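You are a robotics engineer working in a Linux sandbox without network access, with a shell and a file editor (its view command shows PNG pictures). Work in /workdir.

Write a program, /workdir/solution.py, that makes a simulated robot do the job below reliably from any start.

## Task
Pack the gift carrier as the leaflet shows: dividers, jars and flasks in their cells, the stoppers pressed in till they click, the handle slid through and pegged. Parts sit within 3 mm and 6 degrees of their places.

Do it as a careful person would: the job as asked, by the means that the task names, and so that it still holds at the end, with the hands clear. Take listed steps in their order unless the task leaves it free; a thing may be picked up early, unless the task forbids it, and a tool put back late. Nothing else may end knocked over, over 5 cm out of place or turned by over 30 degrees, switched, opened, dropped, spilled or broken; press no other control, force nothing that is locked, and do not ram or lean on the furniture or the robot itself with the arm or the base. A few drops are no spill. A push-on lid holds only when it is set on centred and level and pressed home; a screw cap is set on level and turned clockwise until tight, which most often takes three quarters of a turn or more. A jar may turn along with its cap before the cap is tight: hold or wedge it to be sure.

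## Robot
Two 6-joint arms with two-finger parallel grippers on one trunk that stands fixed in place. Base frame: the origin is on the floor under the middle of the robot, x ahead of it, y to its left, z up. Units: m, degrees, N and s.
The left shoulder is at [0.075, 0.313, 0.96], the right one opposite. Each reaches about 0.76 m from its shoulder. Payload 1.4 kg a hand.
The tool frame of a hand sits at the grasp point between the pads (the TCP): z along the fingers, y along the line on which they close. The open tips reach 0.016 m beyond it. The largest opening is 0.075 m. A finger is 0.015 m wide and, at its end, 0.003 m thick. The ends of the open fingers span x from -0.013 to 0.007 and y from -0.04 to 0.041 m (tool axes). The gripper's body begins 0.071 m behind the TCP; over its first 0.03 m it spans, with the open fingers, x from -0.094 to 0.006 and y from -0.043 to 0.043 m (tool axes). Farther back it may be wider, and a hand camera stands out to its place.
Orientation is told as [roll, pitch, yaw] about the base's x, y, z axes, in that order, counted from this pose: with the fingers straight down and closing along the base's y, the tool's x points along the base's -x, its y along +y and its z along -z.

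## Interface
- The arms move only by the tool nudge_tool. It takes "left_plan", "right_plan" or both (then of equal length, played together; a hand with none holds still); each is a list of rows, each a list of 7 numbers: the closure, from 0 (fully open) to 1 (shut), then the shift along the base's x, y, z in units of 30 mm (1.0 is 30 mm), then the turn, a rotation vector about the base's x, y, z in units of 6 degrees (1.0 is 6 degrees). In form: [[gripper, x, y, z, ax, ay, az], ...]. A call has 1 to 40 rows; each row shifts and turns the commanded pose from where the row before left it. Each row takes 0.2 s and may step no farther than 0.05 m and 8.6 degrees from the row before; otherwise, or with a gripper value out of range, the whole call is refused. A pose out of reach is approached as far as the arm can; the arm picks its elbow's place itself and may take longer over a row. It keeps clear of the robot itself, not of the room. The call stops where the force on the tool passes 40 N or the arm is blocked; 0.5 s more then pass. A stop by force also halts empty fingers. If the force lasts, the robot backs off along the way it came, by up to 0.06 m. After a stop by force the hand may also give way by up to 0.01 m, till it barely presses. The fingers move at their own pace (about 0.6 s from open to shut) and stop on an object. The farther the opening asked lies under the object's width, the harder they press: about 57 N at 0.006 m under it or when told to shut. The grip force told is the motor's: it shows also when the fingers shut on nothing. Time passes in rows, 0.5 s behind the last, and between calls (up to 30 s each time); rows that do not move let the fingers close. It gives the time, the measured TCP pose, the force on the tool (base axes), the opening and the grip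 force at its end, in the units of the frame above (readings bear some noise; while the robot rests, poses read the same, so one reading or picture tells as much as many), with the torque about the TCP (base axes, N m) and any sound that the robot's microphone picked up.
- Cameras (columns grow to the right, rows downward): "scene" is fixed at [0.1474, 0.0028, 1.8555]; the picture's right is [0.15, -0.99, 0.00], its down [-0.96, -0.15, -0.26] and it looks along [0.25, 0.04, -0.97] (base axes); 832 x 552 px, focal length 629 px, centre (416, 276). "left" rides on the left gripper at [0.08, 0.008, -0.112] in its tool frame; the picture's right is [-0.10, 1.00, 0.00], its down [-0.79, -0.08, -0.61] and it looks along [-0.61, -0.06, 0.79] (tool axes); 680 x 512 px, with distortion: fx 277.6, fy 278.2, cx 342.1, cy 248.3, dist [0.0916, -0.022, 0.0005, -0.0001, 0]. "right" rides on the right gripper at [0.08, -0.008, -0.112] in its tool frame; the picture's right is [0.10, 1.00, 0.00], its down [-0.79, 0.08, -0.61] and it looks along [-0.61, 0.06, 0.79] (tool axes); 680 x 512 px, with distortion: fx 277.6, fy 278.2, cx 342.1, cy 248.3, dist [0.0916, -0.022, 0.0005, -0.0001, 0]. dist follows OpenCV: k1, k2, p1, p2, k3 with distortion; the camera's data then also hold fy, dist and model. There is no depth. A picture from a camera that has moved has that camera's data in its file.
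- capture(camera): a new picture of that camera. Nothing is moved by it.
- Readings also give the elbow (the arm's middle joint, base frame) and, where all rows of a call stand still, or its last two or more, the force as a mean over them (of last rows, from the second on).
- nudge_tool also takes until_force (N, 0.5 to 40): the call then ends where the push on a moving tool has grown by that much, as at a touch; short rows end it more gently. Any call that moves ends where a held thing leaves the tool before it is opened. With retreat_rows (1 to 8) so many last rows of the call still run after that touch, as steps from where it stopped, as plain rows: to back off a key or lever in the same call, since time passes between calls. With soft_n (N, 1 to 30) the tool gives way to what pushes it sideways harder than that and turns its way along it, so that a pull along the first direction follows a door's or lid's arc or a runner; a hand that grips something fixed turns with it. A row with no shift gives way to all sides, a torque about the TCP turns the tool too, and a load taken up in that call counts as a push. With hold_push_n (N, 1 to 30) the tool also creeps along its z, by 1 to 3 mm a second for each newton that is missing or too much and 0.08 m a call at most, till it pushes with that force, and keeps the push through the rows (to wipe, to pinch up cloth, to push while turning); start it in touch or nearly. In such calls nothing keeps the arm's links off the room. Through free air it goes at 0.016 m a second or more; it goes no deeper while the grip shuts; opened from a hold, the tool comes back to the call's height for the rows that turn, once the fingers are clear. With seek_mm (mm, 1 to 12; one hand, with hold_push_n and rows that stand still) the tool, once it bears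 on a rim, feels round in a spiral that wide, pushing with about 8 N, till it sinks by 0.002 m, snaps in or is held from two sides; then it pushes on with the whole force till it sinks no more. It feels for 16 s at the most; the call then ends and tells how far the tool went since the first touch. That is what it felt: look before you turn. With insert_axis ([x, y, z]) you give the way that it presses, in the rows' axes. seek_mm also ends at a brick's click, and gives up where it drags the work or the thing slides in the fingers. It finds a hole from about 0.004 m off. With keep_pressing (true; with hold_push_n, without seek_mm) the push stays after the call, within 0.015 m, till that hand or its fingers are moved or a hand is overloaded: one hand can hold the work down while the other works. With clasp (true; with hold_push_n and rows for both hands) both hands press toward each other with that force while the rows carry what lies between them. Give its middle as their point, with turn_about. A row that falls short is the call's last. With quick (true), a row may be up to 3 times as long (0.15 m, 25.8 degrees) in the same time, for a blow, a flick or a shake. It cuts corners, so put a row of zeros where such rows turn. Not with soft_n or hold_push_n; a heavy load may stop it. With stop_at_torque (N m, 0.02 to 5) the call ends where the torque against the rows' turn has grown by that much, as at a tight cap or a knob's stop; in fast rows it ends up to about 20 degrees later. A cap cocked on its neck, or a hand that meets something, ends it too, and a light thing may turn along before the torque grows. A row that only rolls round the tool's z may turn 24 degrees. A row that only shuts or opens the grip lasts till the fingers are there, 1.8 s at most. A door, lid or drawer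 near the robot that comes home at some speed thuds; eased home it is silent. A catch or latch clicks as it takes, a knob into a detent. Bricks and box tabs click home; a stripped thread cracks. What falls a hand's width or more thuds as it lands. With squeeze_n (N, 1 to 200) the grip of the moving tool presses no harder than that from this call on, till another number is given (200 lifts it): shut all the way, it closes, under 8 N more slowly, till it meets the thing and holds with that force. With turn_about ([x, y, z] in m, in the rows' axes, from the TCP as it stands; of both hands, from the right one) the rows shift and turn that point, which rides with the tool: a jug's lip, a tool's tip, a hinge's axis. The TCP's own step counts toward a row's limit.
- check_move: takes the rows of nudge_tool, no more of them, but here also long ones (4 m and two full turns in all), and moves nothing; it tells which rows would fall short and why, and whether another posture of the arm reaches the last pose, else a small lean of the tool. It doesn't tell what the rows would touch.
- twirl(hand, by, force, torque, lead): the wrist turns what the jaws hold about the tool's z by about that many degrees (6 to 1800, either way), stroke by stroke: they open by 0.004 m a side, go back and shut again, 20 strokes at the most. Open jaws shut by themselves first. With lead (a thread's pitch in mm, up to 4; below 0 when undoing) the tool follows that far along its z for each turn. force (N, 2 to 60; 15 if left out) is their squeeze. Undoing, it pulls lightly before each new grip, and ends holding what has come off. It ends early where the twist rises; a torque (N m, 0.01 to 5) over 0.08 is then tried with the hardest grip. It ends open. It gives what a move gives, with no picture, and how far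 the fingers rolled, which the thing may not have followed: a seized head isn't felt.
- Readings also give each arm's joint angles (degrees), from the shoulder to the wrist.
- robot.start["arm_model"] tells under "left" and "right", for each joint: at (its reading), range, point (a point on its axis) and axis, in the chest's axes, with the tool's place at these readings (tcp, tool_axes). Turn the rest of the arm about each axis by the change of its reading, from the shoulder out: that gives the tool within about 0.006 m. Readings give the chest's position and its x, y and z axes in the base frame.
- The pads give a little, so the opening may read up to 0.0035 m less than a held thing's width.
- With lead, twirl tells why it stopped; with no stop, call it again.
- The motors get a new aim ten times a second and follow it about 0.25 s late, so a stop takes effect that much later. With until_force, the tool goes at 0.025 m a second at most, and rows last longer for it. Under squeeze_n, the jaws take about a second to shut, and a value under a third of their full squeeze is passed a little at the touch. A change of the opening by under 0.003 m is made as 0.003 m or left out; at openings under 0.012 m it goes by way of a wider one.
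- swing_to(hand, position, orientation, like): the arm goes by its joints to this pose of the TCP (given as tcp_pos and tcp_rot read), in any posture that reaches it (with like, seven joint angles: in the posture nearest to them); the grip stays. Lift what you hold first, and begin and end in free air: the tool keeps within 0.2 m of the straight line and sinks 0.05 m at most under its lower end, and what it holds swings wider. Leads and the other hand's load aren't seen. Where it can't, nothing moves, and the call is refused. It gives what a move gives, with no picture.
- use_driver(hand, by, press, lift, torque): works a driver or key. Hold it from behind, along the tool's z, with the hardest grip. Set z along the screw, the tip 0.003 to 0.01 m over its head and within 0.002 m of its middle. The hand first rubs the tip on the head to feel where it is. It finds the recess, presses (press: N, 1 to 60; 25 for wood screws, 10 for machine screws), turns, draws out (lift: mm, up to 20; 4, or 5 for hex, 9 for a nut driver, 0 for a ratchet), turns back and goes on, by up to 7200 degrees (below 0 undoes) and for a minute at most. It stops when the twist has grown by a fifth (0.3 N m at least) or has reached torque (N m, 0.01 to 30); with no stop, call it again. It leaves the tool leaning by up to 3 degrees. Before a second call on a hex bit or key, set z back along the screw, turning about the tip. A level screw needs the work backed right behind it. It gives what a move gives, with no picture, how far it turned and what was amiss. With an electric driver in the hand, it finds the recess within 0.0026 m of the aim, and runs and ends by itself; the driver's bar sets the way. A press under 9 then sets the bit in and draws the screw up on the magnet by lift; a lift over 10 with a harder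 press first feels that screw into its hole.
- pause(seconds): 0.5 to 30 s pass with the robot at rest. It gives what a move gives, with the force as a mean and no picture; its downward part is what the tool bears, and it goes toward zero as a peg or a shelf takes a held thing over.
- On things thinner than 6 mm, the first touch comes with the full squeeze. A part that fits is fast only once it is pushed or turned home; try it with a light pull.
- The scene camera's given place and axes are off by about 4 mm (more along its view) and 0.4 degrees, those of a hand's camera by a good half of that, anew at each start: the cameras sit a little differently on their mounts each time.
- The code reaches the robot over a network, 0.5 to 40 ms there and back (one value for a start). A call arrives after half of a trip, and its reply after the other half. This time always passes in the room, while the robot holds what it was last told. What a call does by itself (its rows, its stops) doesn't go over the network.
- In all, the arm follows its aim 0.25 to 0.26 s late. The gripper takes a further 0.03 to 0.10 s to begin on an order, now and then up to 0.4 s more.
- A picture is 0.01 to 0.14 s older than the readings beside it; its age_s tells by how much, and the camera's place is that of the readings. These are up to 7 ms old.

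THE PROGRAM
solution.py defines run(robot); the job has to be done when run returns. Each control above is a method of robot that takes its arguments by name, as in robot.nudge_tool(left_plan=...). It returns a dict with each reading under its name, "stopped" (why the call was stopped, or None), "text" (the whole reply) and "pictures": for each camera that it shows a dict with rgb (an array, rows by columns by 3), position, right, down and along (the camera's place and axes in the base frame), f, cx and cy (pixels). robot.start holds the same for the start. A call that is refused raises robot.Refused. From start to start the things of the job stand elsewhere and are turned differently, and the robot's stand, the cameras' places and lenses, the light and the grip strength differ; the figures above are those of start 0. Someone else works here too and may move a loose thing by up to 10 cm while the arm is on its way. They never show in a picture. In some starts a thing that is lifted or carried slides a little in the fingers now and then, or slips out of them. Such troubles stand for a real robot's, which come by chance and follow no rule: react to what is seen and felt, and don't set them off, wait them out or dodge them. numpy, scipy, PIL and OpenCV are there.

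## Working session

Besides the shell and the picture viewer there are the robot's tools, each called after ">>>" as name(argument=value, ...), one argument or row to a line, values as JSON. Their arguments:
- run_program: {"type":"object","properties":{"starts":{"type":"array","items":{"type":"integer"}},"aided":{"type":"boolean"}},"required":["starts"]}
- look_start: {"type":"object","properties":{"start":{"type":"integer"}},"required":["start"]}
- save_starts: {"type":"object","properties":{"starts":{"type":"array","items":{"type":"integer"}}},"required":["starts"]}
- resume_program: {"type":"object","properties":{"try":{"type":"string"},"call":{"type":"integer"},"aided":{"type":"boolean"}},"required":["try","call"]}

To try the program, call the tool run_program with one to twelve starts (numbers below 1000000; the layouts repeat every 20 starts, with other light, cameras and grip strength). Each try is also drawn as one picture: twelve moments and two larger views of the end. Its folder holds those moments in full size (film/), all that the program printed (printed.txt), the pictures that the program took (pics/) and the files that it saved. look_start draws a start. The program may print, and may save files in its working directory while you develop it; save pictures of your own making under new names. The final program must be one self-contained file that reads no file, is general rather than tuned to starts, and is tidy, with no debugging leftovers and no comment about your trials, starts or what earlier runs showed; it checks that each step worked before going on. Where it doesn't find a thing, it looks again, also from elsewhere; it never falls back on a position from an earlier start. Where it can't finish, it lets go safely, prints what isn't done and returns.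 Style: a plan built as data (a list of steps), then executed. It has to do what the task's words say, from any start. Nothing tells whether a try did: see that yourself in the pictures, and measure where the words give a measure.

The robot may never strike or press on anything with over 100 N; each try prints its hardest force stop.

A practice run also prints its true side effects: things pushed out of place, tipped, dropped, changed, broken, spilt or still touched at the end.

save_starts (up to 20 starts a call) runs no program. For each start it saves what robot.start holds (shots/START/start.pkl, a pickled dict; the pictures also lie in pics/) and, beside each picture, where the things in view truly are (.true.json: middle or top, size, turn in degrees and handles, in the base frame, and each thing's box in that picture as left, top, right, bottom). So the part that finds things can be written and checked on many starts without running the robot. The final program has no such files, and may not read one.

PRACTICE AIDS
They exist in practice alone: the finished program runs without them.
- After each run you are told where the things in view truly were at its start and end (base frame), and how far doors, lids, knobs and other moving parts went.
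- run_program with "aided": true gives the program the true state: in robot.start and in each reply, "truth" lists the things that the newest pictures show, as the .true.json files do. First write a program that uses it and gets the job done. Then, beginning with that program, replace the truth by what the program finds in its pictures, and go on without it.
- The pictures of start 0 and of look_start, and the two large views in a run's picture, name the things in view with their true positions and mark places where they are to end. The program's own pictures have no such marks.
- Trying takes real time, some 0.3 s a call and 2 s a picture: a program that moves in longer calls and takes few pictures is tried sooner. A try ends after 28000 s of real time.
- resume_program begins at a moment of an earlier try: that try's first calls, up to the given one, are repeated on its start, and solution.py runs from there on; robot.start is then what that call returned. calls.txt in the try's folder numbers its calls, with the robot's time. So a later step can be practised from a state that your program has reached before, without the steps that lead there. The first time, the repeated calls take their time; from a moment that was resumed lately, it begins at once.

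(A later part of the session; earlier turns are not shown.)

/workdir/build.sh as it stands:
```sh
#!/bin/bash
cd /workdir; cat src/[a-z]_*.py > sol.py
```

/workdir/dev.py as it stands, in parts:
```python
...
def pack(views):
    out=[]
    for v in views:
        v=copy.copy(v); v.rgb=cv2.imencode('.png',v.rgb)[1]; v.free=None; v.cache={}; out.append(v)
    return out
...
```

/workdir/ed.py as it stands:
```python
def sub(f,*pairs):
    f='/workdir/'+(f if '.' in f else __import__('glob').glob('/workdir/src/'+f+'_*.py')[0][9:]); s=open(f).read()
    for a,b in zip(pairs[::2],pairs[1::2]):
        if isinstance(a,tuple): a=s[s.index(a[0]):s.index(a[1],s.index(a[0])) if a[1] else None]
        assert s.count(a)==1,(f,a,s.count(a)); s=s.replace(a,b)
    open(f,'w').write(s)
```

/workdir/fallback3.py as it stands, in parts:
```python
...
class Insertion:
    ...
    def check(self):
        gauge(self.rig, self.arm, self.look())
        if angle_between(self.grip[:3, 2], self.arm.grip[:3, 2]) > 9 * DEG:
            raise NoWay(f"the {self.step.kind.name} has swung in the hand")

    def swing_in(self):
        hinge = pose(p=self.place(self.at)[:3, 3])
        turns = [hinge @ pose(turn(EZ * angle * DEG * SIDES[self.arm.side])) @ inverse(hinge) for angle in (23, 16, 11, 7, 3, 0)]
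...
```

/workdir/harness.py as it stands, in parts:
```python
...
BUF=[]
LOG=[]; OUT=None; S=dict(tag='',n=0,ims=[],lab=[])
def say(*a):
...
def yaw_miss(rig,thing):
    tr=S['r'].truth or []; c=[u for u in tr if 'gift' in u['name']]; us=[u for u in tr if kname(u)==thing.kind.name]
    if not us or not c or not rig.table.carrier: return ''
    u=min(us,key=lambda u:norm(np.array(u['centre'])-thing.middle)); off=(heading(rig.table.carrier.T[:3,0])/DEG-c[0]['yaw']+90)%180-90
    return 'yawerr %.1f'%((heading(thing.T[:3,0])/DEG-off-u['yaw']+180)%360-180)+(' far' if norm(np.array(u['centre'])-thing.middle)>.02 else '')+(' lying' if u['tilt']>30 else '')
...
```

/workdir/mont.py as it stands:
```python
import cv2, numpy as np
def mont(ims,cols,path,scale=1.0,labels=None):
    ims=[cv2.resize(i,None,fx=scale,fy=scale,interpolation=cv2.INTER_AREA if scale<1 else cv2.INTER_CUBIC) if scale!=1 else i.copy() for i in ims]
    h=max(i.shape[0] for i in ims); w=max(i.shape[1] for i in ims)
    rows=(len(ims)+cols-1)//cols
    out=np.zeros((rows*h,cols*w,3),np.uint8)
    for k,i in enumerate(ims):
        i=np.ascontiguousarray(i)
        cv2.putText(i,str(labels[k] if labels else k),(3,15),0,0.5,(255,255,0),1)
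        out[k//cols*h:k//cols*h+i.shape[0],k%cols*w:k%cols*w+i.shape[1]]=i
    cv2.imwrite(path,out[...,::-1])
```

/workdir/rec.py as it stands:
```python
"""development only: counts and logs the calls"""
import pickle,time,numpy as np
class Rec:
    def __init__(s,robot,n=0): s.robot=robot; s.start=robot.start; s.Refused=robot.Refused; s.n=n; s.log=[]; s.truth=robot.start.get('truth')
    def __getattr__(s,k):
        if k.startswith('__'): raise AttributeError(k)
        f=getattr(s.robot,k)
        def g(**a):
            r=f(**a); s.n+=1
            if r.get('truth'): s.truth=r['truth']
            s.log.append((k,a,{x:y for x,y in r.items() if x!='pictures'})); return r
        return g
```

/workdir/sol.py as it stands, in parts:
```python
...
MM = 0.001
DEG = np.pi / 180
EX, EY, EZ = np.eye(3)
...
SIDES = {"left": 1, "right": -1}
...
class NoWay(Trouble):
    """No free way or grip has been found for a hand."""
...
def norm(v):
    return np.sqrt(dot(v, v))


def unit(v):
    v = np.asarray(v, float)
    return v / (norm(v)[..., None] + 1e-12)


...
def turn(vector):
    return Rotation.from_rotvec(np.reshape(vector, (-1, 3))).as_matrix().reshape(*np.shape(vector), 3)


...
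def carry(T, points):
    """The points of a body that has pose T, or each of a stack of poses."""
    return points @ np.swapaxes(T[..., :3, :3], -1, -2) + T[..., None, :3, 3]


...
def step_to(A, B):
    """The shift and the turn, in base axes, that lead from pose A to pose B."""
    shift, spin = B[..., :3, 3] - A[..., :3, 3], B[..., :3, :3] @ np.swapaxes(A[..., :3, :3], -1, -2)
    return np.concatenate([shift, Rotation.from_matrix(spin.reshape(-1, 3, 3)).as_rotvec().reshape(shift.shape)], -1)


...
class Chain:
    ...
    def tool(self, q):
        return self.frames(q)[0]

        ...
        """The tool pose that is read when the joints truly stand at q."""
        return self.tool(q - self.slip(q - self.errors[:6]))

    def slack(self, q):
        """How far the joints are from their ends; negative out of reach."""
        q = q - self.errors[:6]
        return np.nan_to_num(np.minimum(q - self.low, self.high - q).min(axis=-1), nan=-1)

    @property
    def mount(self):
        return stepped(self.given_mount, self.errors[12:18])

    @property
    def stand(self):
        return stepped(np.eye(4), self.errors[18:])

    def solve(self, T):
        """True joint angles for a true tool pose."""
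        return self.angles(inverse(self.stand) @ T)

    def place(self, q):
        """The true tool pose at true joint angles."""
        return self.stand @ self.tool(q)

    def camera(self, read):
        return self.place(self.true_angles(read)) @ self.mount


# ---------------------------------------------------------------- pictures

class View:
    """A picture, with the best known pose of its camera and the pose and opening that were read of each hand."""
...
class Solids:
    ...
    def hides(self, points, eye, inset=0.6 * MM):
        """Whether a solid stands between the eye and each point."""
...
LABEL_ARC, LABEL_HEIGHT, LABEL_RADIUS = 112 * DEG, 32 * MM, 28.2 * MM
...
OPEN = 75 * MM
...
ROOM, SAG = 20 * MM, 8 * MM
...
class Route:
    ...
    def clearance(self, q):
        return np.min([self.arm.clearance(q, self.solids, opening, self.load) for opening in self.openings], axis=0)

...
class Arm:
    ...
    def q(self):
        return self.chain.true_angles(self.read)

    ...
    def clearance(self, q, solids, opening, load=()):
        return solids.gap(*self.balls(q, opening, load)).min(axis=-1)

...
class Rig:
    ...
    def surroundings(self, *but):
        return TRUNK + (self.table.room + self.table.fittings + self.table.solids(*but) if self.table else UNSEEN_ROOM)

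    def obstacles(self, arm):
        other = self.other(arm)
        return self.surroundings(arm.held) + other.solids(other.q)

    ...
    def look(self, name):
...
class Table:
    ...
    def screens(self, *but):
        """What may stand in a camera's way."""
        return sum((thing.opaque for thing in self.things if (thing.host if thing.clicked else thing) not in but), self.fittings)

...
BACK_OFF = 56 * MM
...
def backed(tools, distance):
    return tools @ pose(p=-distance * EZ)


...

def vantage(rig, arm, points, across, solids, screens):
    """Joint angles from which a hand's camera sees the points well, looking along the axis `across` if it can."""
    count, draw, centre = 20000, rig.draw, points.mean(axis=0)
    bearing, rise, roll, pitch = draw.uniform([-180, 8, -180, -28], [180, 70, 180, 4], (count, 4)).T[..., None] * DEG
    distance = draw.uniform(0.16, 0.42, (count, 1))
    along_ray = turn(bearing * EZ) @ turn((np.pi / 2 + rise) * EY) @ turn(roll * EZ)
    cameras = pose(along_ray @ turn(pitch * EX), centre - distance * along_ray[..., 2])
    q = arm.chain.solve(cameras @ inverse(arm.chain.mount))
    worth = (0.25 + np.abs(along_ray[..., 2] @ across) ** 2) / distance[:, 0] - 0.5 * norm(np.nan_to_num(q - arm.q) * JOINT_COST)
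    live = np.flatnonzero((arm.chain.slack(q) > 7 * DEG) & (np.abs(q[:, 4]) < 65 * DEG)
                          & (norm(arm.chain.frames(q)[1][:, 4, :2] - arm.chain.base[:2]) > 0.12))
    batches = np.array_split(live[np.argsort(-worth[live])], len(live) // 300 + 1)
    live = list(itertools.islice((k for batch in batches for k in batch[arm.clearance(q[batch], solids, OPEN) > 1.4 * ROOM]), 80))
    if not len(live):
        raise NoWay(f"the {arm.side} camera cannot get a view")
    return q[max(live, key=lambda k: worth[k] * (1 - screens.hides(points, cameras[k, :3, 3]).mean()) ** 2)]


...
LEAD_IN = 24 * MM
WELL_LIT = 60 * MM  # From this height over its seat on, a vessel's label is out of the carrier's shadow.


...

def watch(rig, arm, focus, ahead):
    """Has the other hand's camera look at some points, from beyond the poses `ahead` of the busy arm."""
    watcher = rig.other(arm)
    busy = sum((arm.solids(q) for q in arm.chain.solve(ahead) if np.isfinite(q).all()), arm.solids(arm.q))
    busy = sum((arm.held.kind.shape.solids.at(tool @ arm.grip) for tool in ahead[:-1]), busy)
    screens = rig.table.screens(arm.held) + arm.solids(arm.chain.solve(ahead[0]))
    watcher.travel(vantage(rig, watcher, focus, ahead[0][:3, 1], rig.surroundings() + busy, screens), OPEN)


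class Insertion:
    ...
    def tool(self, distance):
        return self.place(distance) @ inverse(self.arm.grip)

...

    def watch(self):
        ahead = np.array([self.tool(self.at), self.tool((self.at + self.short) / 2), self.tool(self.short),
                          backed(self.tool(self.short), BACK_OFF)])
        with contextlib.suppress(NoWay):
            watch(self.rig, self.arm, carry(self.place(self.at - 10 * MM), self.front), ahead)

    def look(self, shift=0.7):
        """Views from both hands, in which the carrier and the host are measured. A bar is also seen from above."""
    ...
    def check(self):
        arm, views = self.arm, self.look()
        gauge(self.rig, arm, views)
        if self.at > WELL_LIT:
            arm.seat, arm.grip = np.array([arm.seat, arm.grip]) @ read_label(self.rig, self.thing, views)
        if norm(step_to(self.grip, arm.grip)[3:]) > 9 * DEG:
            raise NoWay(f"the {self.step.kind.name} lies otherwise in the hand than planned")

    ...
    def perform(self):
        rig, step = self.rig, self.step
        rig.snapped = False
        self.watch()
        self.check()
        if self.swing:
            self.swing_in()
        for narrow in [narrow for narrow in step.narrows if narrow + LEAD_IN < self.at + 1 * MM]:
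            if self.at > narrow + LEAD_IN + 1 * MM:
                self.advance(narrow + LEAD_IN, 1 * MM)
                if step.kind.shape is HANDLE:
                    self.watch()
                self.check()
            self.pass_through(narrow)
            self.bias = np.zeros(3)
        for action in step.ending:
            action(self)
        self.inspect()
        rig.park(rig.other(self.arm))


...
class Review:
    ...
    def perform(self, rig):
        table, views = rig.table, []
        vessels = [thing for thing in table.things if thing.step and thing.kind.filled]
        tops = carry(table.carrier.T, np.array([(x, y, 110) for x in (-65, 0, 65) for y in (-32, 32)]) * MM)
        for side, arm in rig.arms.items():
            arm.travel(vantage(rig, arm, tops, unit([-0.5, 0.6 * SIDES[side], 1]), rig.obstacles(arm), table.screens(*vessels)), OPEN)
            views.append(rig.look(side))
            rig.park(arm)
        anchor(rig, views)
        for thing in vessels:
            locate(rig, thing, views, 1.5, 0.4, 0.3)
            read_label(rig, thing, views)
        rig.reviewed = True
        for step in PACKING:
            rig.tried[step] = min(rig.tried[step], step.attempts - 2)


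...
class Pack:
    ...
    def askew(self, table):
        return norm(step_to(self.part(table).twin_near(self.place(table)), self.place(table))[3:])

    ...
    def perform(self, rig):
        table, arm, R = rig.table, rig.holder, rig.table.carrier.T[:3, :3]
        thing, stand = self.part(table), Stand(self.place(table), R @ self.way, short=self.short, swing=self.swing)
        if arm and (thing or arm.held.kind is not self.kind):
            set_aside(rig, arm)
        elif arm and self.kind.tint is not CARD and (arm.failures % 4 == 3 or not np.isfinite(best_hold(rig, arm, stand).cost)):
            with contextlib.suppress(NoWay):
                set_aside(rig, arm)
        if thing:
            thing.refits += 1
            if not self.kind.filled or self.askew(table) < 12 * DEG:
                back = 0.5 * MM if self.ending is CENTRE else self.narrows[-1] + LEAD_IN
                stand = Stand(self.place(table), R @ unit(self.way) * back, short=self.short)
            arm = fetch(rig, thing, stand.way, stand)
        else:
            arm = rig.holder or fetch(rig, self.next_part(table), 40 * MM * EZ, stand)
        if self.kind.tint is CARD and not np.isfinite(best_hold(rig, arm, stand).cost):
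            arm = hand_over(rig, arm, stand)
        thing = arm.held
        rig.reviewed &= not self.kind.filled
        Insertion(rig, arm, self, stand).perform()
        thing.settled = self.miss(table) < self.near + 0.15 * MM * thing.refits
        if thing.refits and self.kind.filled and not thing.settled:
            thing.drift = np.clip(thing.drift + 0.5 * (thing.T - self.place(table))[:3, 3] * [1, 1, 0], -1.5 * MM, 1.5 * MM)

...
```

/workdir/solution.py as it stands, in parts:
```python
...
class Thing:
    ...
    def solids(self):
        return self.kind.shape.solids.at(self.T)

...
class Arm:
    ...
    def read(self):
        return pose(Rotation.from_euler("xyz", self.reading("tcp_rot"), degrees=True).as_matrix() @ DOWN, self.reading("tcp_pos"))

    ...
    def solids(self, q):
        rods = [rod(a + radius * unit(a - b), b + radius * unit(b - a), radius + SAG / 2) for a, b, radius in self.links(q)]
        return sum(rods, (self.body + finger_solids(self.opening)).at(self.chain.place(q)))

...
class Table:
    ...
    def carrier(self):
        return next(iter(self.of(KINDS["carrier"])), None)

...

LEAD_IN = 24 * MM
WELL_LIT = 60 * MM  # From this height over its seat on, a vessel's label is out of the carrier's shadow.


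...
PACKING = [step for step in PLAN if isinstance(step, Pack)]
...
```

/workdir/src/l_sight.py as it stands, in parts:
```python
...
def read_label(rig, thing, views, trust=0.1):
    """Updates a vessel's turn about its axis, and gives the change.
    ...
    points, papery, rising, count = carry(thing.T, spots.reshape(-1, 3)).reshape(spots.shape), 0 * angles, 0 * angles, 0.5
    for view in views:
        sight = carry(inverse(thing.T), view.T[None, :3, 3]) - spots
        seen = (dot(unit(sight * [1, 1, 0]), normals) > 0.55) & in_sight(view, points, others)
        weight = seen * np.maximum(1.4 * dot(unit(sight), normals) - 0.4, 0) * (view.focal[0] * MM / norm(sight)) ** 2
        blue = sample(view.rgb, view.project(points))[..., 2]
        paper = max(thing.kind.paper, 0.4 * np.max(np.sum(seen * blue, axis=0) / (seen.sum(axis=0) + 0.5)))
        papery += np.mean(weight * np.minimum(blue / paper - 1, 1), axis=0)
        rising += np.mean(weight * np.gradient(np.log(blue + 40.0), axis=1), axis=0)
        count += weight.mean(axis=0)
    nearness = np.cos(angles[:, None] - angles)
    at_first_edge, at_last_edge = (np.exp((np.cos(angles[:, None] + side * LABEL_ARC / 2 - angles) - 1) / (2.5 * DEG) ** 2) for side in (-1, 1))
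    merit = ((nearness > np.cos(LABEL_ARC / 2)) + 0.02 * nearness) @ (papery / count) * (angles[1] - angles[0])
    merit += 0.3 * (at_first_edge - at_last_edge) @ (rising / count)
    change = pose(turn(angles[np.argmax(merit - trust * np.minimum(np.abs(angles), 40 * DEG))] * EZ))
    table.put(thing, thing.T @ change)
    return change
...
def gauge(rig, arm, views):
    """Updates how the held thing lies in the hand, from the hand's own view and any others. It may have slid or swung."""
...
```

View /workdir/v/x.jpg

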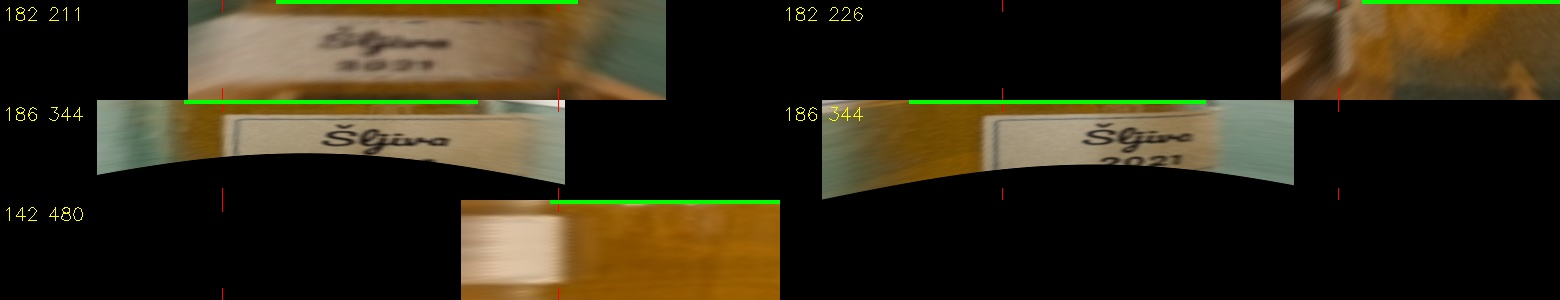

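```bash
cd /workdir && python - <<'EOF'
from ed import sub
sub('k','''def vantage(rig, arm, points, across, solids, screens):
    """Joint angles from which a hand's camera sees the points well, looking along the axis `across` if it can."""''',
'''def vantage(rig, arm, points, whence, solids, screens, least=0.0):
    """Joint angles from which a hand's camera sees the points well, at `least` a share of them, from a direction of `whence` if it can."""''',
'''    worth = (0.25 + np.abs(along_ray[..., 2] @ across) ** 2) / distance[:, 0] - 0.5''','''    facing = np.max(-along_ray[..., 2] @ np.transpose(whence), axis=1, initial=0)
    worth = (0.25 + facing ** 2) / distance[:, 0] - 0.5''',
'''    live = list(itertools.islice((k for batch in batches for k in batch[arm.clearance(q[batch], solids, OPEN) > 1.4 * ROOM]), 80))
    if not len(live):
        raise NoWay(f"the {arm.side} camera cannot get a view")
    return q[max(live, key=lambda k: worth[k] * (1 - screens.hides(points, cameras[k, :3, 3]).mean()) ** 2)]
''','''    clear = (k for batch in batches for k in batch[arm.clearance(q[batch], solids, OPEN) > 1.4 * ROOM])
    shares = ((k, 1 - screens.hides(points, cameras[k, :3, 3]).mean()) for k in clear)
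    shown = dict(itertools.islice((each for each in shares if each[1] >= least), 80))
    if not shown:
        raise NoWay(f"the {arm.side} camera cannot get a view")
    return q[max(shown, key=lambda k: worth[k] * shown[k] ** 2)]
''')
sub('n','unit([-0.5, 0.6 * SIDES[side], 1]), rig.obstacles(arm)','[unit([-0.5, 0.6 * SIDES[side], 1])], rig.obstacles(arm)')
sub('m','''WELL_LIT = 60 * MM  # From this height over its seat on, a vessel's label is out of the carrier's shadow.
''','',
'''def watch(rig, arm, focus, ahead):''','''def watch(rig, arm, focus, whence, ahead, least=0.0):''',
'''vantage(rig, watcher, focus, ahead[0][:3, 1], rig.surroundings() + busy, screens), OPEN)''','''vantage(rig, watcher, focus, whence, rig.surroundings() + busy, screens, least), OPEN)''',
'''    def watch(self):
        ahead = np.array([self.tool(self.at), self.tool((self.at + self.short) / 2), self.tool(self.short),
                          backed(self.tool(self.short), BACK_OFF)])
        with contextlib.suppress(NoWay):
            watch(self.rig, self.arm, carry(self.place(self.at - 10 * MM), self.front), ahead)
''','''    @property
    def ahead(self):
        """Poses that the tool has still to pass."""
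        return np.array([self.tool(self.at), self.tool((self.at + self.short) / 2), self.tool(self.short),
                         backed(self.tool(self.short), BACK_OFF)])

    def watch(self):
        sideways = self.tool(self.at)[:3, 1]
        with contextlib.suppress(NoWay):
            watch(self.rig, self.arm, carry(self.place(self.at - 10 * MM), self.front), [sideways, -sideways], self.ahead)

    def face(self):
        """Finds which way a vessel faces, with the other hand's camera set before the nearer edge of its label."""
        rig, arm, place = self.rig, self.arm, self.place(self.at)
        normals = turn(SIDES[arm.side] * (LABEL_ARC / 2 + np.array([[-20], [0], [20]]) * DEG) * EZ) @ -EY
        edge = LABEL_RADIUS * normals + (self.step.kind.label + LABEL_HEIGHT * np.array([0.3, 0.6, 0.9]))[:, None, None] * EZ
        with contextlib.suppress(NoWay):
            watch(rig, arm, carry(place, edge.reshape(-1, 3)), [unit(place[:3, :3] @ normals[1] + 0.3 * EZ)], self.ahead, 0.8)
        views = self.look()
        gauge(rig, arm, views)
        arm.seat, arm.grip = np.array([arm.seat, arm.grip]) @ read_label(rig, self.thing, views)
        self.verify_grip()
''',
'''        arm, views = self.arm, self.look()
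        gauge(self.rig, arm, views)
        if self.at > WELL_LIT:
            arm.seat, arm.grip = np.array([arm.seat, arm.grip]) @ read_label(self.rig, self.thing, views)
        if norm(step_to(self.grip, arm.grip)[3:]) > 9 * DEG:
''','''        gauge(self.rig, self.arm, self.look())
        self.verify_grip()

    def verify_grip(self):
        if norm(step_to(self.grip, self.arm.grip)[3:]) > 9 * DEG:
''',
'''        rig.snapped = False
        self.watch()
''','''        rig.snapped = False
        if step.kind.filled:
            self.face()
        self.watch()
''')
sub('n','''            if not self.kind.filled or self.askew(table) < 12 * DEG:
''','''            if not self.kind.filled or self.askew(table) < 4 * DEG:
''')
EOF
sed -i 's/np.log(blue + 40.0)/np.log(blue + 100.0)/' src/l_sight.py; ./build.sh; cat stub.py; sed -n 20,28p harness.py; sed -n 44,56p harness.py; sed -n '/^def run/,$p' harness.py
```

```text
import sys; sys.path.insert(0,'/workdir')
from harness import run
    if not us or not c or not rig.table.carrier or thing.shape is CARRIER: return ''
    u=min(us,key=lambda u:norm(np.array(u['centre'])-mid)); e=mid-u['centre']-(rig.table.carrier.middle-c[0]['centre'])
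    return 'err '+f1(e*1000)+' tilt %.0f/%d'%(np.arccos(T[2,2])/DEG,u['tilt'])+(' BAD' if norm(e)>.004 else '')
def yaw_miss(rig,thing):
    tr=S['r'].truth or []; c=[u for u in tr if 'gift' in u['name']]; us=[u for u in tr if kname(u)==thing.kind.name]
    if not us or not c or not rig.table.carrier: return ''
    u=min(us,key=lambda u:norm(np.array(u['centre'])-thing.middle)); off=(heading(rig.table.carrier.T[:3,0])/DEG-c[0]['yaw']+90)%180-90
    return 'yawerr %.1f'%((heading(thing.T[:3,0])/DEG-off-u['yaw']+180)%360-180)+(' far' if norm(np.array(u['centre'])-thing.middle)>.02 else '')+(' lying' if u['tilt']>30 else '')
def f1(v): return ' '.join('%.1f'%x for x in np.ravel(v))
        if bad: raise bad
        return m
    sol.best_fit=best_fit
    rl=sol.read_label
    def read_label(rig,thing,views,*a,**k):
        if not thing.kind.filled: return np.eye(4)
        T0=thing.T; ch=rl(rig,thing,views,*a,**k); d=heading(T0[:3,:3].T@thing.T[:3,0])/DEG
        say('   label',thing.kind.name,''.join(v.name[0] for v in views)[:4],'z %.0f d %.1f'%(thing.T[2,3]*1000,d),yaw_miss(rig,thing))
        if abs(d)>4 and len(views)<4: pickle.dump((thing.kind,T0,rig.table.solids(thing)+rig.table.fittings,[(v.name,v.rgb,v.T,v.free) for v in views]),open('lab%d.pkl'%S['r'].n,'wb'))
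        return ch
    sol.read_label=read_label
    snd=Arm.send
    def send(self,aims,rest=0,o={}):
def run(robot):
    global OUT
    OUT=open('dev.txt','w'); cfg=json.load(open('/workdir/cfg.json')); r=S['r']=Rec(robot); hook(); t0=time.time()
    if robot.start['time']>1:
        rig,_,r.n=pickle.load(open(find_ck(robot.start),'rb')); upgrade(rig); rig.robot=r; rig.reply=dict(rig.reply,**{k:v for k,v in robot.start.items() if k!='pictures'})
    else: rig=Rig(r)
    rec=sol.recover; notes=[]
    def recover(rig,e):
        where='<'.join(f.name for f in traceback.extract_tb(e.__traceback__)[::-1] if 'harness' not in f.filename and f.name not in('perform','attempt','expect'))
        say('TROUBLE',type(e).__name__,e,where); notes.append('%s@%d %s %s'%(S['tag'],r.n,str(e)[:70].replace('stopped in ',''),where))
        rb,rp=rig.robot,rig.reply; rig.robot=None; rig.reply={a:b for a,b in rp.items() if a!='pictures'}; pickle.dump((rig,0,r.n),open('tr%d.pkl'%r.n,'wb')); rig.robot=rb; rig.reply=rp
        with contextlib.redirect_stdout(OUT): rec(rig,e)
    sol.recover=recover
    try:
        if cfg.get('script'):
            exec(open(cfg['script']).read(),dict(globals(),rig=rig,cfg=cfg)); save(rig); say('done script')
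            if not cfg.get('then'): return
        while (step:=next_step(rig)) and idx(step)<cfg.get('until',99) and len(notes)<cfg.get('troubles',6):
            k=idx(step); S['tag']=str(k); say('STEP',k,step.name[:22]); n0=r.n
            if isinstance(step,Pack) and step.part(rig.table): notes.append('%s@%d refit %s'%(k,r.n,report(rig,step)))
            attempt(rig,step); S['tag']='%s_%d'%(k,n0); flush(); save(rig)
            say('done' if step.done(rig) else 'NOT done',k,'t %.0f real %.0f'%(rig.reply['time'],time.time()-t0),report(rig,step))
            if k==11.5: [say('   review',idx(s),report(rig,s)) for s in PACKING if s.kind.filled]
        if not step: withdraw(rig); notes.append(verdict(rig))
    except Exception as e:
        say(traceback.format_exc()); save(rig); print('CRASH',S['tag'],repr(e))
    finally:
        flush(); pickle.dump(LOG,open('log.pkl','wb')); print('\n'.join(notes)); print('undone',[k for k,s in enumerate(PACKING) if not s.done(rig)],'calls',r.n,'real %.0f'%(time.time()-t0))
```

```bash
cd /workdir && python - <<'EOF'
from ed import sub
sub('m','''LEAD_IN = 24 * MM
''','''LEAD_IN = 24 * MM
WELL_LIT = 60 * MM  # From this height over its seat on, a vessel's label is out of the carrier's shadow.
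''','''        if step.kind.filled:
            self.face()''','''        if step.kind.filled and self.at > WELL_LIT:
            self.face()''')
s=open('harness.py').read()
s=s.replace("        if abs(d)>4 and len(views)<4: pickle.dump","""        if sys._getframe(1).f_code.co_name=='face': pickle.dump((thing.kind.name,T0,rig.table.solids(thing)+rig.table.fittings,rig.table.screens(thing),rig.table.carrier.T,pack(views),[v.free for v in views],d,yaw_miss(rig,thing)),open('face%d.pkl'%S['r'].n,'wb'))
        if abs(d)>4 and len(views)<4: pickle.dump""")
s=s.replace("    rec=sol.recover; notes=[]","    rec=sol.recover; notes=[]\n    for k in cfg.get('skip',[]): rig.tried[PACKING[k]]=99")
s=s.replace("LOG=[]; OUT=None;","import sys\nLOG=[]; OUT=None;")
open('harness.py','w').write(s)
EOF
./build.sh; head -14 harness.py; echo '{"troubles":12,"until":11.4,"skip":[0,1,2,6,7,8]}' > cfg.json; cp stub.py solution.py
```

```text
"""development only: checkpoints, logs and overlays round sol.py"""
import pickle,time,json,os,copyreg,traceback,sol
from sol import *
from dev import overlay,mont,U,kname
from rec import Rec
def _kind(n): return KINDS[n]
def idx(s): return PACKING.index(s) if isinstance(s,Pack) else {Survey:-2,DrawNear:-1,Secure:-0.5,Review:11.5}[type(s)]
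def _step(i): return next(s for s in PLAN if idx(s)==i)
copyreg.pickle(Kind,lambda k:(_kind,(k.name,))); [copyreg.pickle(c,lambda s:(_step,(idx(s),))) for c in (Pack,Survey,DrawNear,Secure,Review)]
def _shape(n): return getattr(sol,n)
_names={id(v):k for k,v in vars(sol).items() if isinstance(v,Shape)}
copyreg.pickle(Shape,lambda s:(_shape,(_names[id(s)],)) if id(s) in _names else s.__reduce_ex__(2))
BUF=[]
import sys
```

>>> run_program(
  starts=[214,215,240,182,220],
  aided=true,
)

```text
start 214: the program ran to its end; ended at 183 s after 86 calls; force stops 0; side effects: gc flask1 is still touched; picture: runs/067_start214/film.png
truly, at the start (base frame, m): gift carrier middle [0.523, -0.01, 0.846], turned -90.0 degrees; long card divider middle [0.599, -0.288, 0.798], turned -91.0 degrees; carrier handle middle [0.458, -0.407, 0.783], turned -98.0 degrees; small ajvar jar middle [0.472, 0.183, 0.818], turned -91.0 degrees; brandy flask middle [0.564, 0.38, 0.827], turned -175.0 degrees; small plum butter jar middle [0.472, 0.388, 0.818], turned -113.0 degrees; brandy flask middle [0.554, 0.282, 0.827], turned -61.0 degrees; small apricot jar middle [0.475, 0.271, 0.818], turned -91.0 degrees; brandy flask middle [0.572, 0.181, 0.827], turned -91.0 degrees; short card divider middle [0.549, -0.287, 0.798], turned -91.0 degrees; handle peg middle [0.414, -0.265, 0.777], turned -179.0 degrees; short card divider middle [0.501, -0.285, 0.798], turned -91.0 degrees; handle peg middle [0.41, -0.391, 0.777], turned -127.0 degrees; flask stopper middle [0.376, 0.395, 0.784], turned -81.0 degrees; flask stopper middle [0.366, 0.313, 0.784], turned -67.0 degrees; flask stopper middle [0.363, 0.169, 0.784], turned 48.0 degrees
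truly, at the end (base frame, m): gift carrier middle [0.41, -0.003, 0.846], turned -92.0 degrees; long card divider middle [0.599, -0.288, 0.798], turned -91.0 degrees; carrier handle middle [0.458, -0.407, 0.783], turned -98.0 degrees; small ajvar jar middle [0.472, 0.183, 0.818], turned -91.0 degrees; brandy flask middle [0.564, 0.38, 0.827], turned -175.0 degrees; small plum butter jar middle [0.472, 0.388, 0.818], turned -113.0 degrees; brandy flask middle [0.437, -0.069, 0.899], turned -92.0 degrees; small apricot jar middle [0.475, 0.271, 0.818], turned -91.0 degrees; brandy flask middle [0.572, 0.181, 0.827], turned -91.0 degrees; short card divider middle [0.549, -0.287, 0.798], turned -91.0 degrees; handle peg middle [0.414, -0.265, 0.777], turned -179.0 degrees; short card divider middle [0.501, -0.285, 0.798], turned -91.0 degrees; handle peg middle [0.41, -0.391, 0.777], turned -127.0 degrees; flask stopper middle [0.376, 0.395, 0.784], turned -81.0 degrees; flask stopper middle [0.366, 0.313, 0.784], turned -67.0 degrees; flask stopper middle [0.363, 0.169, 0.784], turned 48.0 degrees
CRASH 3 NameError("name 'pack' is not defined")

undone [0, 1, 2, 3, 4, 5, 6, 7, 8, 9, 10, 11, 12, 13, 14] calls 86 real 209

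start 215: the program ran to its end; ended at 180 s after 85 calls; force stops 0; side effects: gc flask2 is still touched; picture: runs/067_start215/film.png
truly, at the start (base frame, m): gift carrier middle [0.475, 0.054, 0.846], turned -89.0 degrees; long card divider middle [0.553, -0.244, 0.798], turned -84.0 degrees; carrier handle middle [0.404, -0.26, 0.787], turned -84.0 degrees; small ajvar jar middle [0.418, 0.232, 0.818], turned -90.0 degrees; brandy flask middle [0.509, 0.537, 0.787], turned 180.0 degrees; small plum butter jar middle [0.37, 0.529, 0.788], turned 2.0 degrees; brandy flask middle [0.518, 0.32, 0.827], turned -90.0 degrees; small apricot jar middle [0.418, 0.32, 0.818], turned -90.0 degrees; brandy flask middle [0.518, 0.232, 0.827], turned -90.0 degrees; short card divider middle [0.503, -0.249, 0.798], turned -84.0 degrees; handle peg middle [0.348, -0.375, 0.777], turned -132.0 degrees; short card divider middle [0.455, -0.254, 0.798], turned -84.0 degrees; handle peg middle [0.367, -0.234, 0.777], turned -3.0 degrees; flask stopper middle [0.307, 0.465, 0.774], turned -8.0 degrees; flask stopper middle [0.288, 0.389, 0.774], turned -146.0 degrees; flask stopper middle [0.29, 0.281, 0.774], turned -171.0 degrees
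truly, at the end (base frame, m): gift carrier middle [0.379, 0.024, 0.846], turned -90.0 degrees; long card divider middle [0.553, -0.244, 0.798], turned -84.0 degrees; carrier handle middle [0.404, -0.26, 0.787], turned -84.0 degrees; small ajvar jar middle [0.418, 0.232, 0.818], turned -90.0 degrees; brandy flask middle [0.509, 0.537, 0.787], turned 180.0 degrees; small plum butter jar middle [0.37, 0.529, 0.788], turned 2.0 degrees; brandy flask middle [0.518, 0.32, 0.827], turned -90.0 degrees; small apricot jar middle [0.418, 0.32, 0.818], turned -90.0 degrees; brandy flask middle [0.406, -0.035, 0.892], turned -91.0 degrees; short card divider middle [0.503, -0.249, 0.798], turned -84.0 degrees; handle peg middle [0.348, -0.375, 0.777], turned -132.0 degrees; short card divider middle [0.455, -0.254, 0.798], turned -84.0 degrees; handle peg middle [0.367, -0.234, 0.777], turned -3.0 degrees; flask stopper middle [0.307, 0.465, 0.774], turned -8.0 degrees; flask stopper middle [0.288, 0.389, 0.774], turned -146.0 degrees; flask stopper middle [0.29, 0.281, 0.774], turned -171.0 degrees
CRASH 3 NameError("name 'pack' is not defined")

undone [0, 1, 2, 3, 4, 5, 6, 7, 8, 9, 10, 11, 12, 13, 14] calls 85 real 200

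start 240: the program ran to its end; ended at 215 s after 114 calls; force stops 0; side effects: gc flask2 is still touched; picture: runs/067_start240/film.png
truly, at the start (base frame, m): gift carrier middle [0.505, 0.102, 0.846], turned -93.0 degrees; long card divider middle [0.604, -0.207, 0.798], turned -86.0 degrees; carrier handle middle [0.461, -0.183, 0.787], turned -93.0 degrees; small ajvar jar middle [0.466, 0.275, 0.818], turned -90.0 degrees; brandy flask middle [0.566, 0.451, 0.827], turned -90.0 degrees; small plum butter jar middle [0.485, 0.453, 0.818], turned 119.0 degrees; brandy flask middle [0.566, 0.363, 0.827], turned -90.0 degrees; small apricot jar middle [0.484, 0.356, 0.818], turned -145.0 degrees; brandy flask middle [0.566, 0.275, 0.827], turned -90.0 degrees; short card divider middle [0.554, -0.21, 0.798], turned -86.0 degrees; handle peg middle [0.367, -0.162, 0.777], turned -9.0 degrees; short card divider middle [0.506, -0.213, 0.798], turned -86.0 degrees; handle peg middle [0.397, -0.326, 0.777], turned 11.0 degrees; flask stopper middle [0.417, 0.427, 0.783], turned 91.0 degrees; flask stopper middle [0.408, 0.307, 0.784], turned 47.0 degrees; flask stopper middle [0.358, 0.252, 0.784], turned 91.0 degrees
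truly, at the end (base frame, m): gift carrier middle [0.411, 0.083, 0.846], turned -89.0 degrees; long card divider middle [0.604, -0.207, 0.798], turned -86.0 degrees; carrier handle middle [0.461, -0.183, 0.787], turned -93.0 degrees; small ajvar jar middle [0.466, 0.275, 0.818], turned -90.0 degrees; brandy flask middle [0.566, 0.451, 0.827], turned -90.0 degrees; small plum butter jar middle [0.485, 0.453, 0.818], turned 119.0 degrees; brandy flask middle [0.566, 0.363, 0.827], turned -90.0 degrees; small apricot jar middle [0.484, 0.356, 0.818], turned -145.0 degrees; brandy flask middle [0.439, 0.025, 0.891], turned -89.0 degrees; short card divider middle [0.554, -0.21, 0.798], turned -86.0 degrees; handle peg middle [0.384, -0.117, 0.777], turned -90.0 degrees; short card divider middle [0.506, -0.213, 0.798], turned -86.0 degrees; handle peg middle [0.395, -0.326, 0.777], turned 11.0 degrees; flask stopper middle [0.417, 0.427, 0.783], turned 91.0 degrees; flask stopper middle [0.408, 0.307, 0.784], turned 47.0 degrees; flask stopper middle [0.358, 0.252, 0.784], turned 91.0 degrees
CRASH 3 NameError("name 'pack' is not defined")

undone [0, 1, 2, 3, 4, 5, 6, 7, 8, 9, 10, 11, 12, 13, 14] calls 114 real 222

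start 182: the program ran to its end; ended at 458 s after 225 calls; force stops 0; side effects: gc flask2 is still touched; picture: runs/067_start182/film.png
truly, at the start (base frame, m): gift carrier middle [0.406, 0.036, 0.846], turned -66.0 degrees; long card divider middle [0.554, -0.296, 0.798], turned -96.0 degrees; carrier handle middle [0.405, -0.279, 0.787], turned -96.0 degrees; small ajvar jar middle [0.411, 0.211, 0.818], turned 5.0 degrees; brandy flask middle [0.551, 0.53, 0.787], turned -178.0 degrees; small plum butter jar middle [0.418, 0.408, 0.818], turned -90.0 degrees; brandy flask middle [0.516, 0.356, 0.827], turned 144.0 degrees; small apricot jar middle [0.406, 0.321, 0.818], turned 0.0 degrees; brandy flask middle [0.507, 0.209, 0.827], turned 99.0 degrees; short card divider middle [0.505, -0.29, 0.798], turned -96.0 degrees; handle peg middle [0.319, -0.388, 0.777], turned 177.0 degrees; short card divider middle [0.457, -0.285, 0.798], turned -96.0 degrees; handle peg middle [0.475, -0.38, 0.777], turned 53.0 degrees; flask stopper middle [0.36, 0.421, 0.784], turned 15.0 degrees; flask stopper middle [0.284, 0.369, 0.772], turned 70.0 degrees; flask stopper middle [0.482, 0.425, 0.783], turned -141.0 degrees
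truly, at the end (base frame, m): gift carrier middle [0.367, 0.007, 0.846], turned -90.0 degrees; long card divider middle [0.554, -0.296, 0.798], turned -96.0 degrees; carrier handle middle [0.405, -0.279, 0.787], turned -96.0 degrees; small ajvar jar middle [0.411, 0.211, 0.818], turned 5.0 degrees; brandy flask middle [0.551, 0.53, 0.787], turned -178.0 degrees; small plum butter jar middle [0.418, 0.408, 0.818], turned -90.0 degrees; brandy flask middle [0.516, 0.356, 0.827], turned 144.0 degrees; small apricot jar middle [0.406, 0.321, 0.818], turned 0.0 degrees; brandy flask middle [0.402, -0.053, 0.896], turned -74.0 degrees; short card divider middle [0.505, -0.29, 0.798], turned -96.0 degrees; handle peg middle [0.319, -0.388, 0.777], turned 177.0 degrees; short card divider middle [0.457, -0.285, 0.798], turned -96.0 degrees; handle peg middle [0.475, -0.38, 0.777], turned 53.0 degrees; flask stopper middle [0.36, 0.421, 0.784], turned 15.0 degrees; flask stopper middle [0.284, 0.369, 0.772], turned 70.0 degrees; flask stopper middle [0.482, 0.425, 0.783], turned -141.0 degrees
CRASH 3 NameError("name 'pack' is not defined")
3@86 the carrier is not where it was best_fit<locate<anchor<look<face
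3@136 lifting the flask: row 6 (left hand): the held thing left t fetch
undone [0, 1, 2, 3, 4, 5, 6, 7, 8, 9, 10, 11, 12, 13, 14] calls 225 real 462

start 220: the program ran to its end; ended at 221 s after 114 calls; force stops 0; side effects: gc flask2 is still touched; picture: runs/067_start220/film.png
truly, at the start (base frame, m): gift carrier middle [0.505, 0.102, 0.846], turned -93.0 degrees; long card divider middle [0.604, -0.207, 0.798], turned -86.0 degrees; carrier handle middle [0.461, -0.183, 0.787], turned -93.0 degrees; small ajvar jar middle [0.466, 0.275, 0.818], turned -90.0 degrees; brandy flask middle [0.566, 0.451, 0.827], turned -90.0 degrees; small plum butter jar middle [0.485, 0.453, 0.818], turned 119.0 degrees; brandy flask middle [0.566, 0.363, 0.827], turned -90.0 degrees; small apricot jar middle [0.484, 0.356, 0.818], turned -145.0 degrees; brandy flask middle [0.566, 0.275, 0.827], turned -90.0 degrees; short card divider middle [0.554, -0.21, 0.798], turned -86.0 degrees; handle peg middle [0.367, -0.162, 0.777], turned -9.0 degrees; short card divider middle [0.506, -0.213, 0.798], turned -86.0 degrees; handle peg middle [0.397, -0.326, 0.777], turned 11.0 degrees; flask stopper middle [0.417, 0.427, 0.783], turned 91.0 degrees; flask stopper middle [0.408, 0.307, 0.784], turned 47.0 degrees; flask stopper middle [0.358, 0.252, 0.784], turned 91.0 degrees
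truly, at the end (base frame, m): gift carrier middle [0.415, 0.082, 0.846], turned -88.0 degrees; long card divider middle [0.604, -0.207, 0.798], turned -86.0 degrees; carrier handle middle [0.461, -0.183, 0.787], turned -93.0 degrees; small ajvar jar middle [0.466, 0.275, 0.818], turned -90.0 degrees; brandy flask middle [0.566, 0.451, 0.827], turned -90.0 degrees; small plum butter jar middle [0.485, 0.453, 0.818], turned 119.0 degrees; brandy flask middle [0.566, 0.363, 0.827], turned -90.0 degrees; small apricot jar middle [0.484, 0.356, 0.818], turned -145.0 degrees; brandy flask middle [0.443, 0.024, 0.892], turned -89.0 degrees; short card divider middle [0.554, -0.21, 0.798], turned -86.0 degrees; handle peg middle [0.383, -0.117, 0.777], turned -90.0 degrees; short card divider middle [0.506, -0.213, 0.798], turned -86.0 degrees; handle peg middle [0.399, -0.325, 0.777], turned 11.0 degrees; flask stopper middle [0.417, 0.427, 0.783], turned 91.0 degrees; flask stopper middle [0.408, 0.307, 0.784], turned 47.0 degrees; divider board middle [0.494, -0.214, 0.778], turned -86.0 degrees
CRASH 3 NameError("name 'pack' is not defined")

undone [0, 1, 2, 3, 4, 5, 6, 7, 8, 9, 10, 11, 12, 13, 14] calls 114 real 262
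```

```bash
cd /workdir; sed -i 's/from dev import overlay,mont,U,kname/from dev import overlay,mont,U,kname,pack/' harness.py; ps aux --sort=-%cpu | head -4; for s in 214 215 182; do tail -22 runs/067_start$s/dev.txt | grep -v "^  File\|^    " | cut -c1-170| head -12; grep -n "real" runs/067_start$s/dev.txt; done; sed -n '/^ *8[0-9] /p' runs/067_start182/dev.txt | cut -c1-170
python - <<'EOF'
import glob,cv2
from mont import mont
ims=[];lab=[]
for s,c in ((214,86),(215,85),(240,114),(182,86),(182,225),(220,114)):
    run='runs/067_start%d'%s
    fs=[f for f in sorted(glob.glob(run+'/pics/*.png'),key=lambda f:int(f.split('/')[-1].split('_')[0])) if not f.split('/')[-1].startswith('000')]
    caps={int(l.split()[0]):f for l,f in zip([l for l in open(run+'/calls.txt') if 'capture' in l],fs)}
    ims.append(cv2.imread(caps[c])[...,::-1]); lab.append('%d %d'%(s,c))
mont(ims,3,'v/x.jpg',labels=lab)
EOF
```

```text
USER       PID %CPU %MEM    VSZ   RSS TTY      STAT START   TIME COMMAND
root         1  0.5  0.3  69196 15624 ?        S<Ll Dec27   7:43 /process_api --firecracker-init --addr 0.0.0.0:2024 --max-ws-buffer-size 32768 --block-local-connections --log-vsock-port 5002 --control-vsock-port 5001 --listen-vsock-port 2024 --tcp-readiness-only --auth-required
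root     18605  0.3  0.0      0     0 ?        I    14:30   0:19 [kdamond.0]
  86    label flask lr z 842 d -5.5 yawerr -5.7
  86 Traceback (most recent call last):
NameError: name 'pack' is not defined. Did you mean: 'Pack'?

8:  51 done -2 t 100 real 156 
15:  68 done -1 t 156 real 184 
  85    label flask lr z 834 d -0.5 yawerr -0.4
  85 Traceback (most recent call last):
NameError: name 'pack' is not defined. Did you mean: 'Pack'?

8:  50 done -2 t 99 real 154 
15:  67 done -1 t 153 real 178 
 225    label flask lr z 838 d -10.0 yawerr -26.6
 225 Traceback (most recent call last):
NameError: name 'pack' is not defined. Did you mean: 'Pack'?

8:  51 done -2 t 103 real 177 
15:  68 done -1 t 156 real 204 
24:  90 NOT done 3 t 194 real 240 
27: 109 done -2 t 231 real 286 
40: 140 NOT done 3 t 277 real 323 
63: 189 done -2 t 373 real 412 
70: 206 done -1 t 424 real 436 
  80    opening 24.2 55.5
  86    fit carrier lr 0.00 n0 d 0.0 0.0 0.0 0.0 0.0 0.0 
  86 TROUBLE Lost the carrier is not where it was best_fit<locate<anchor<look<face
```

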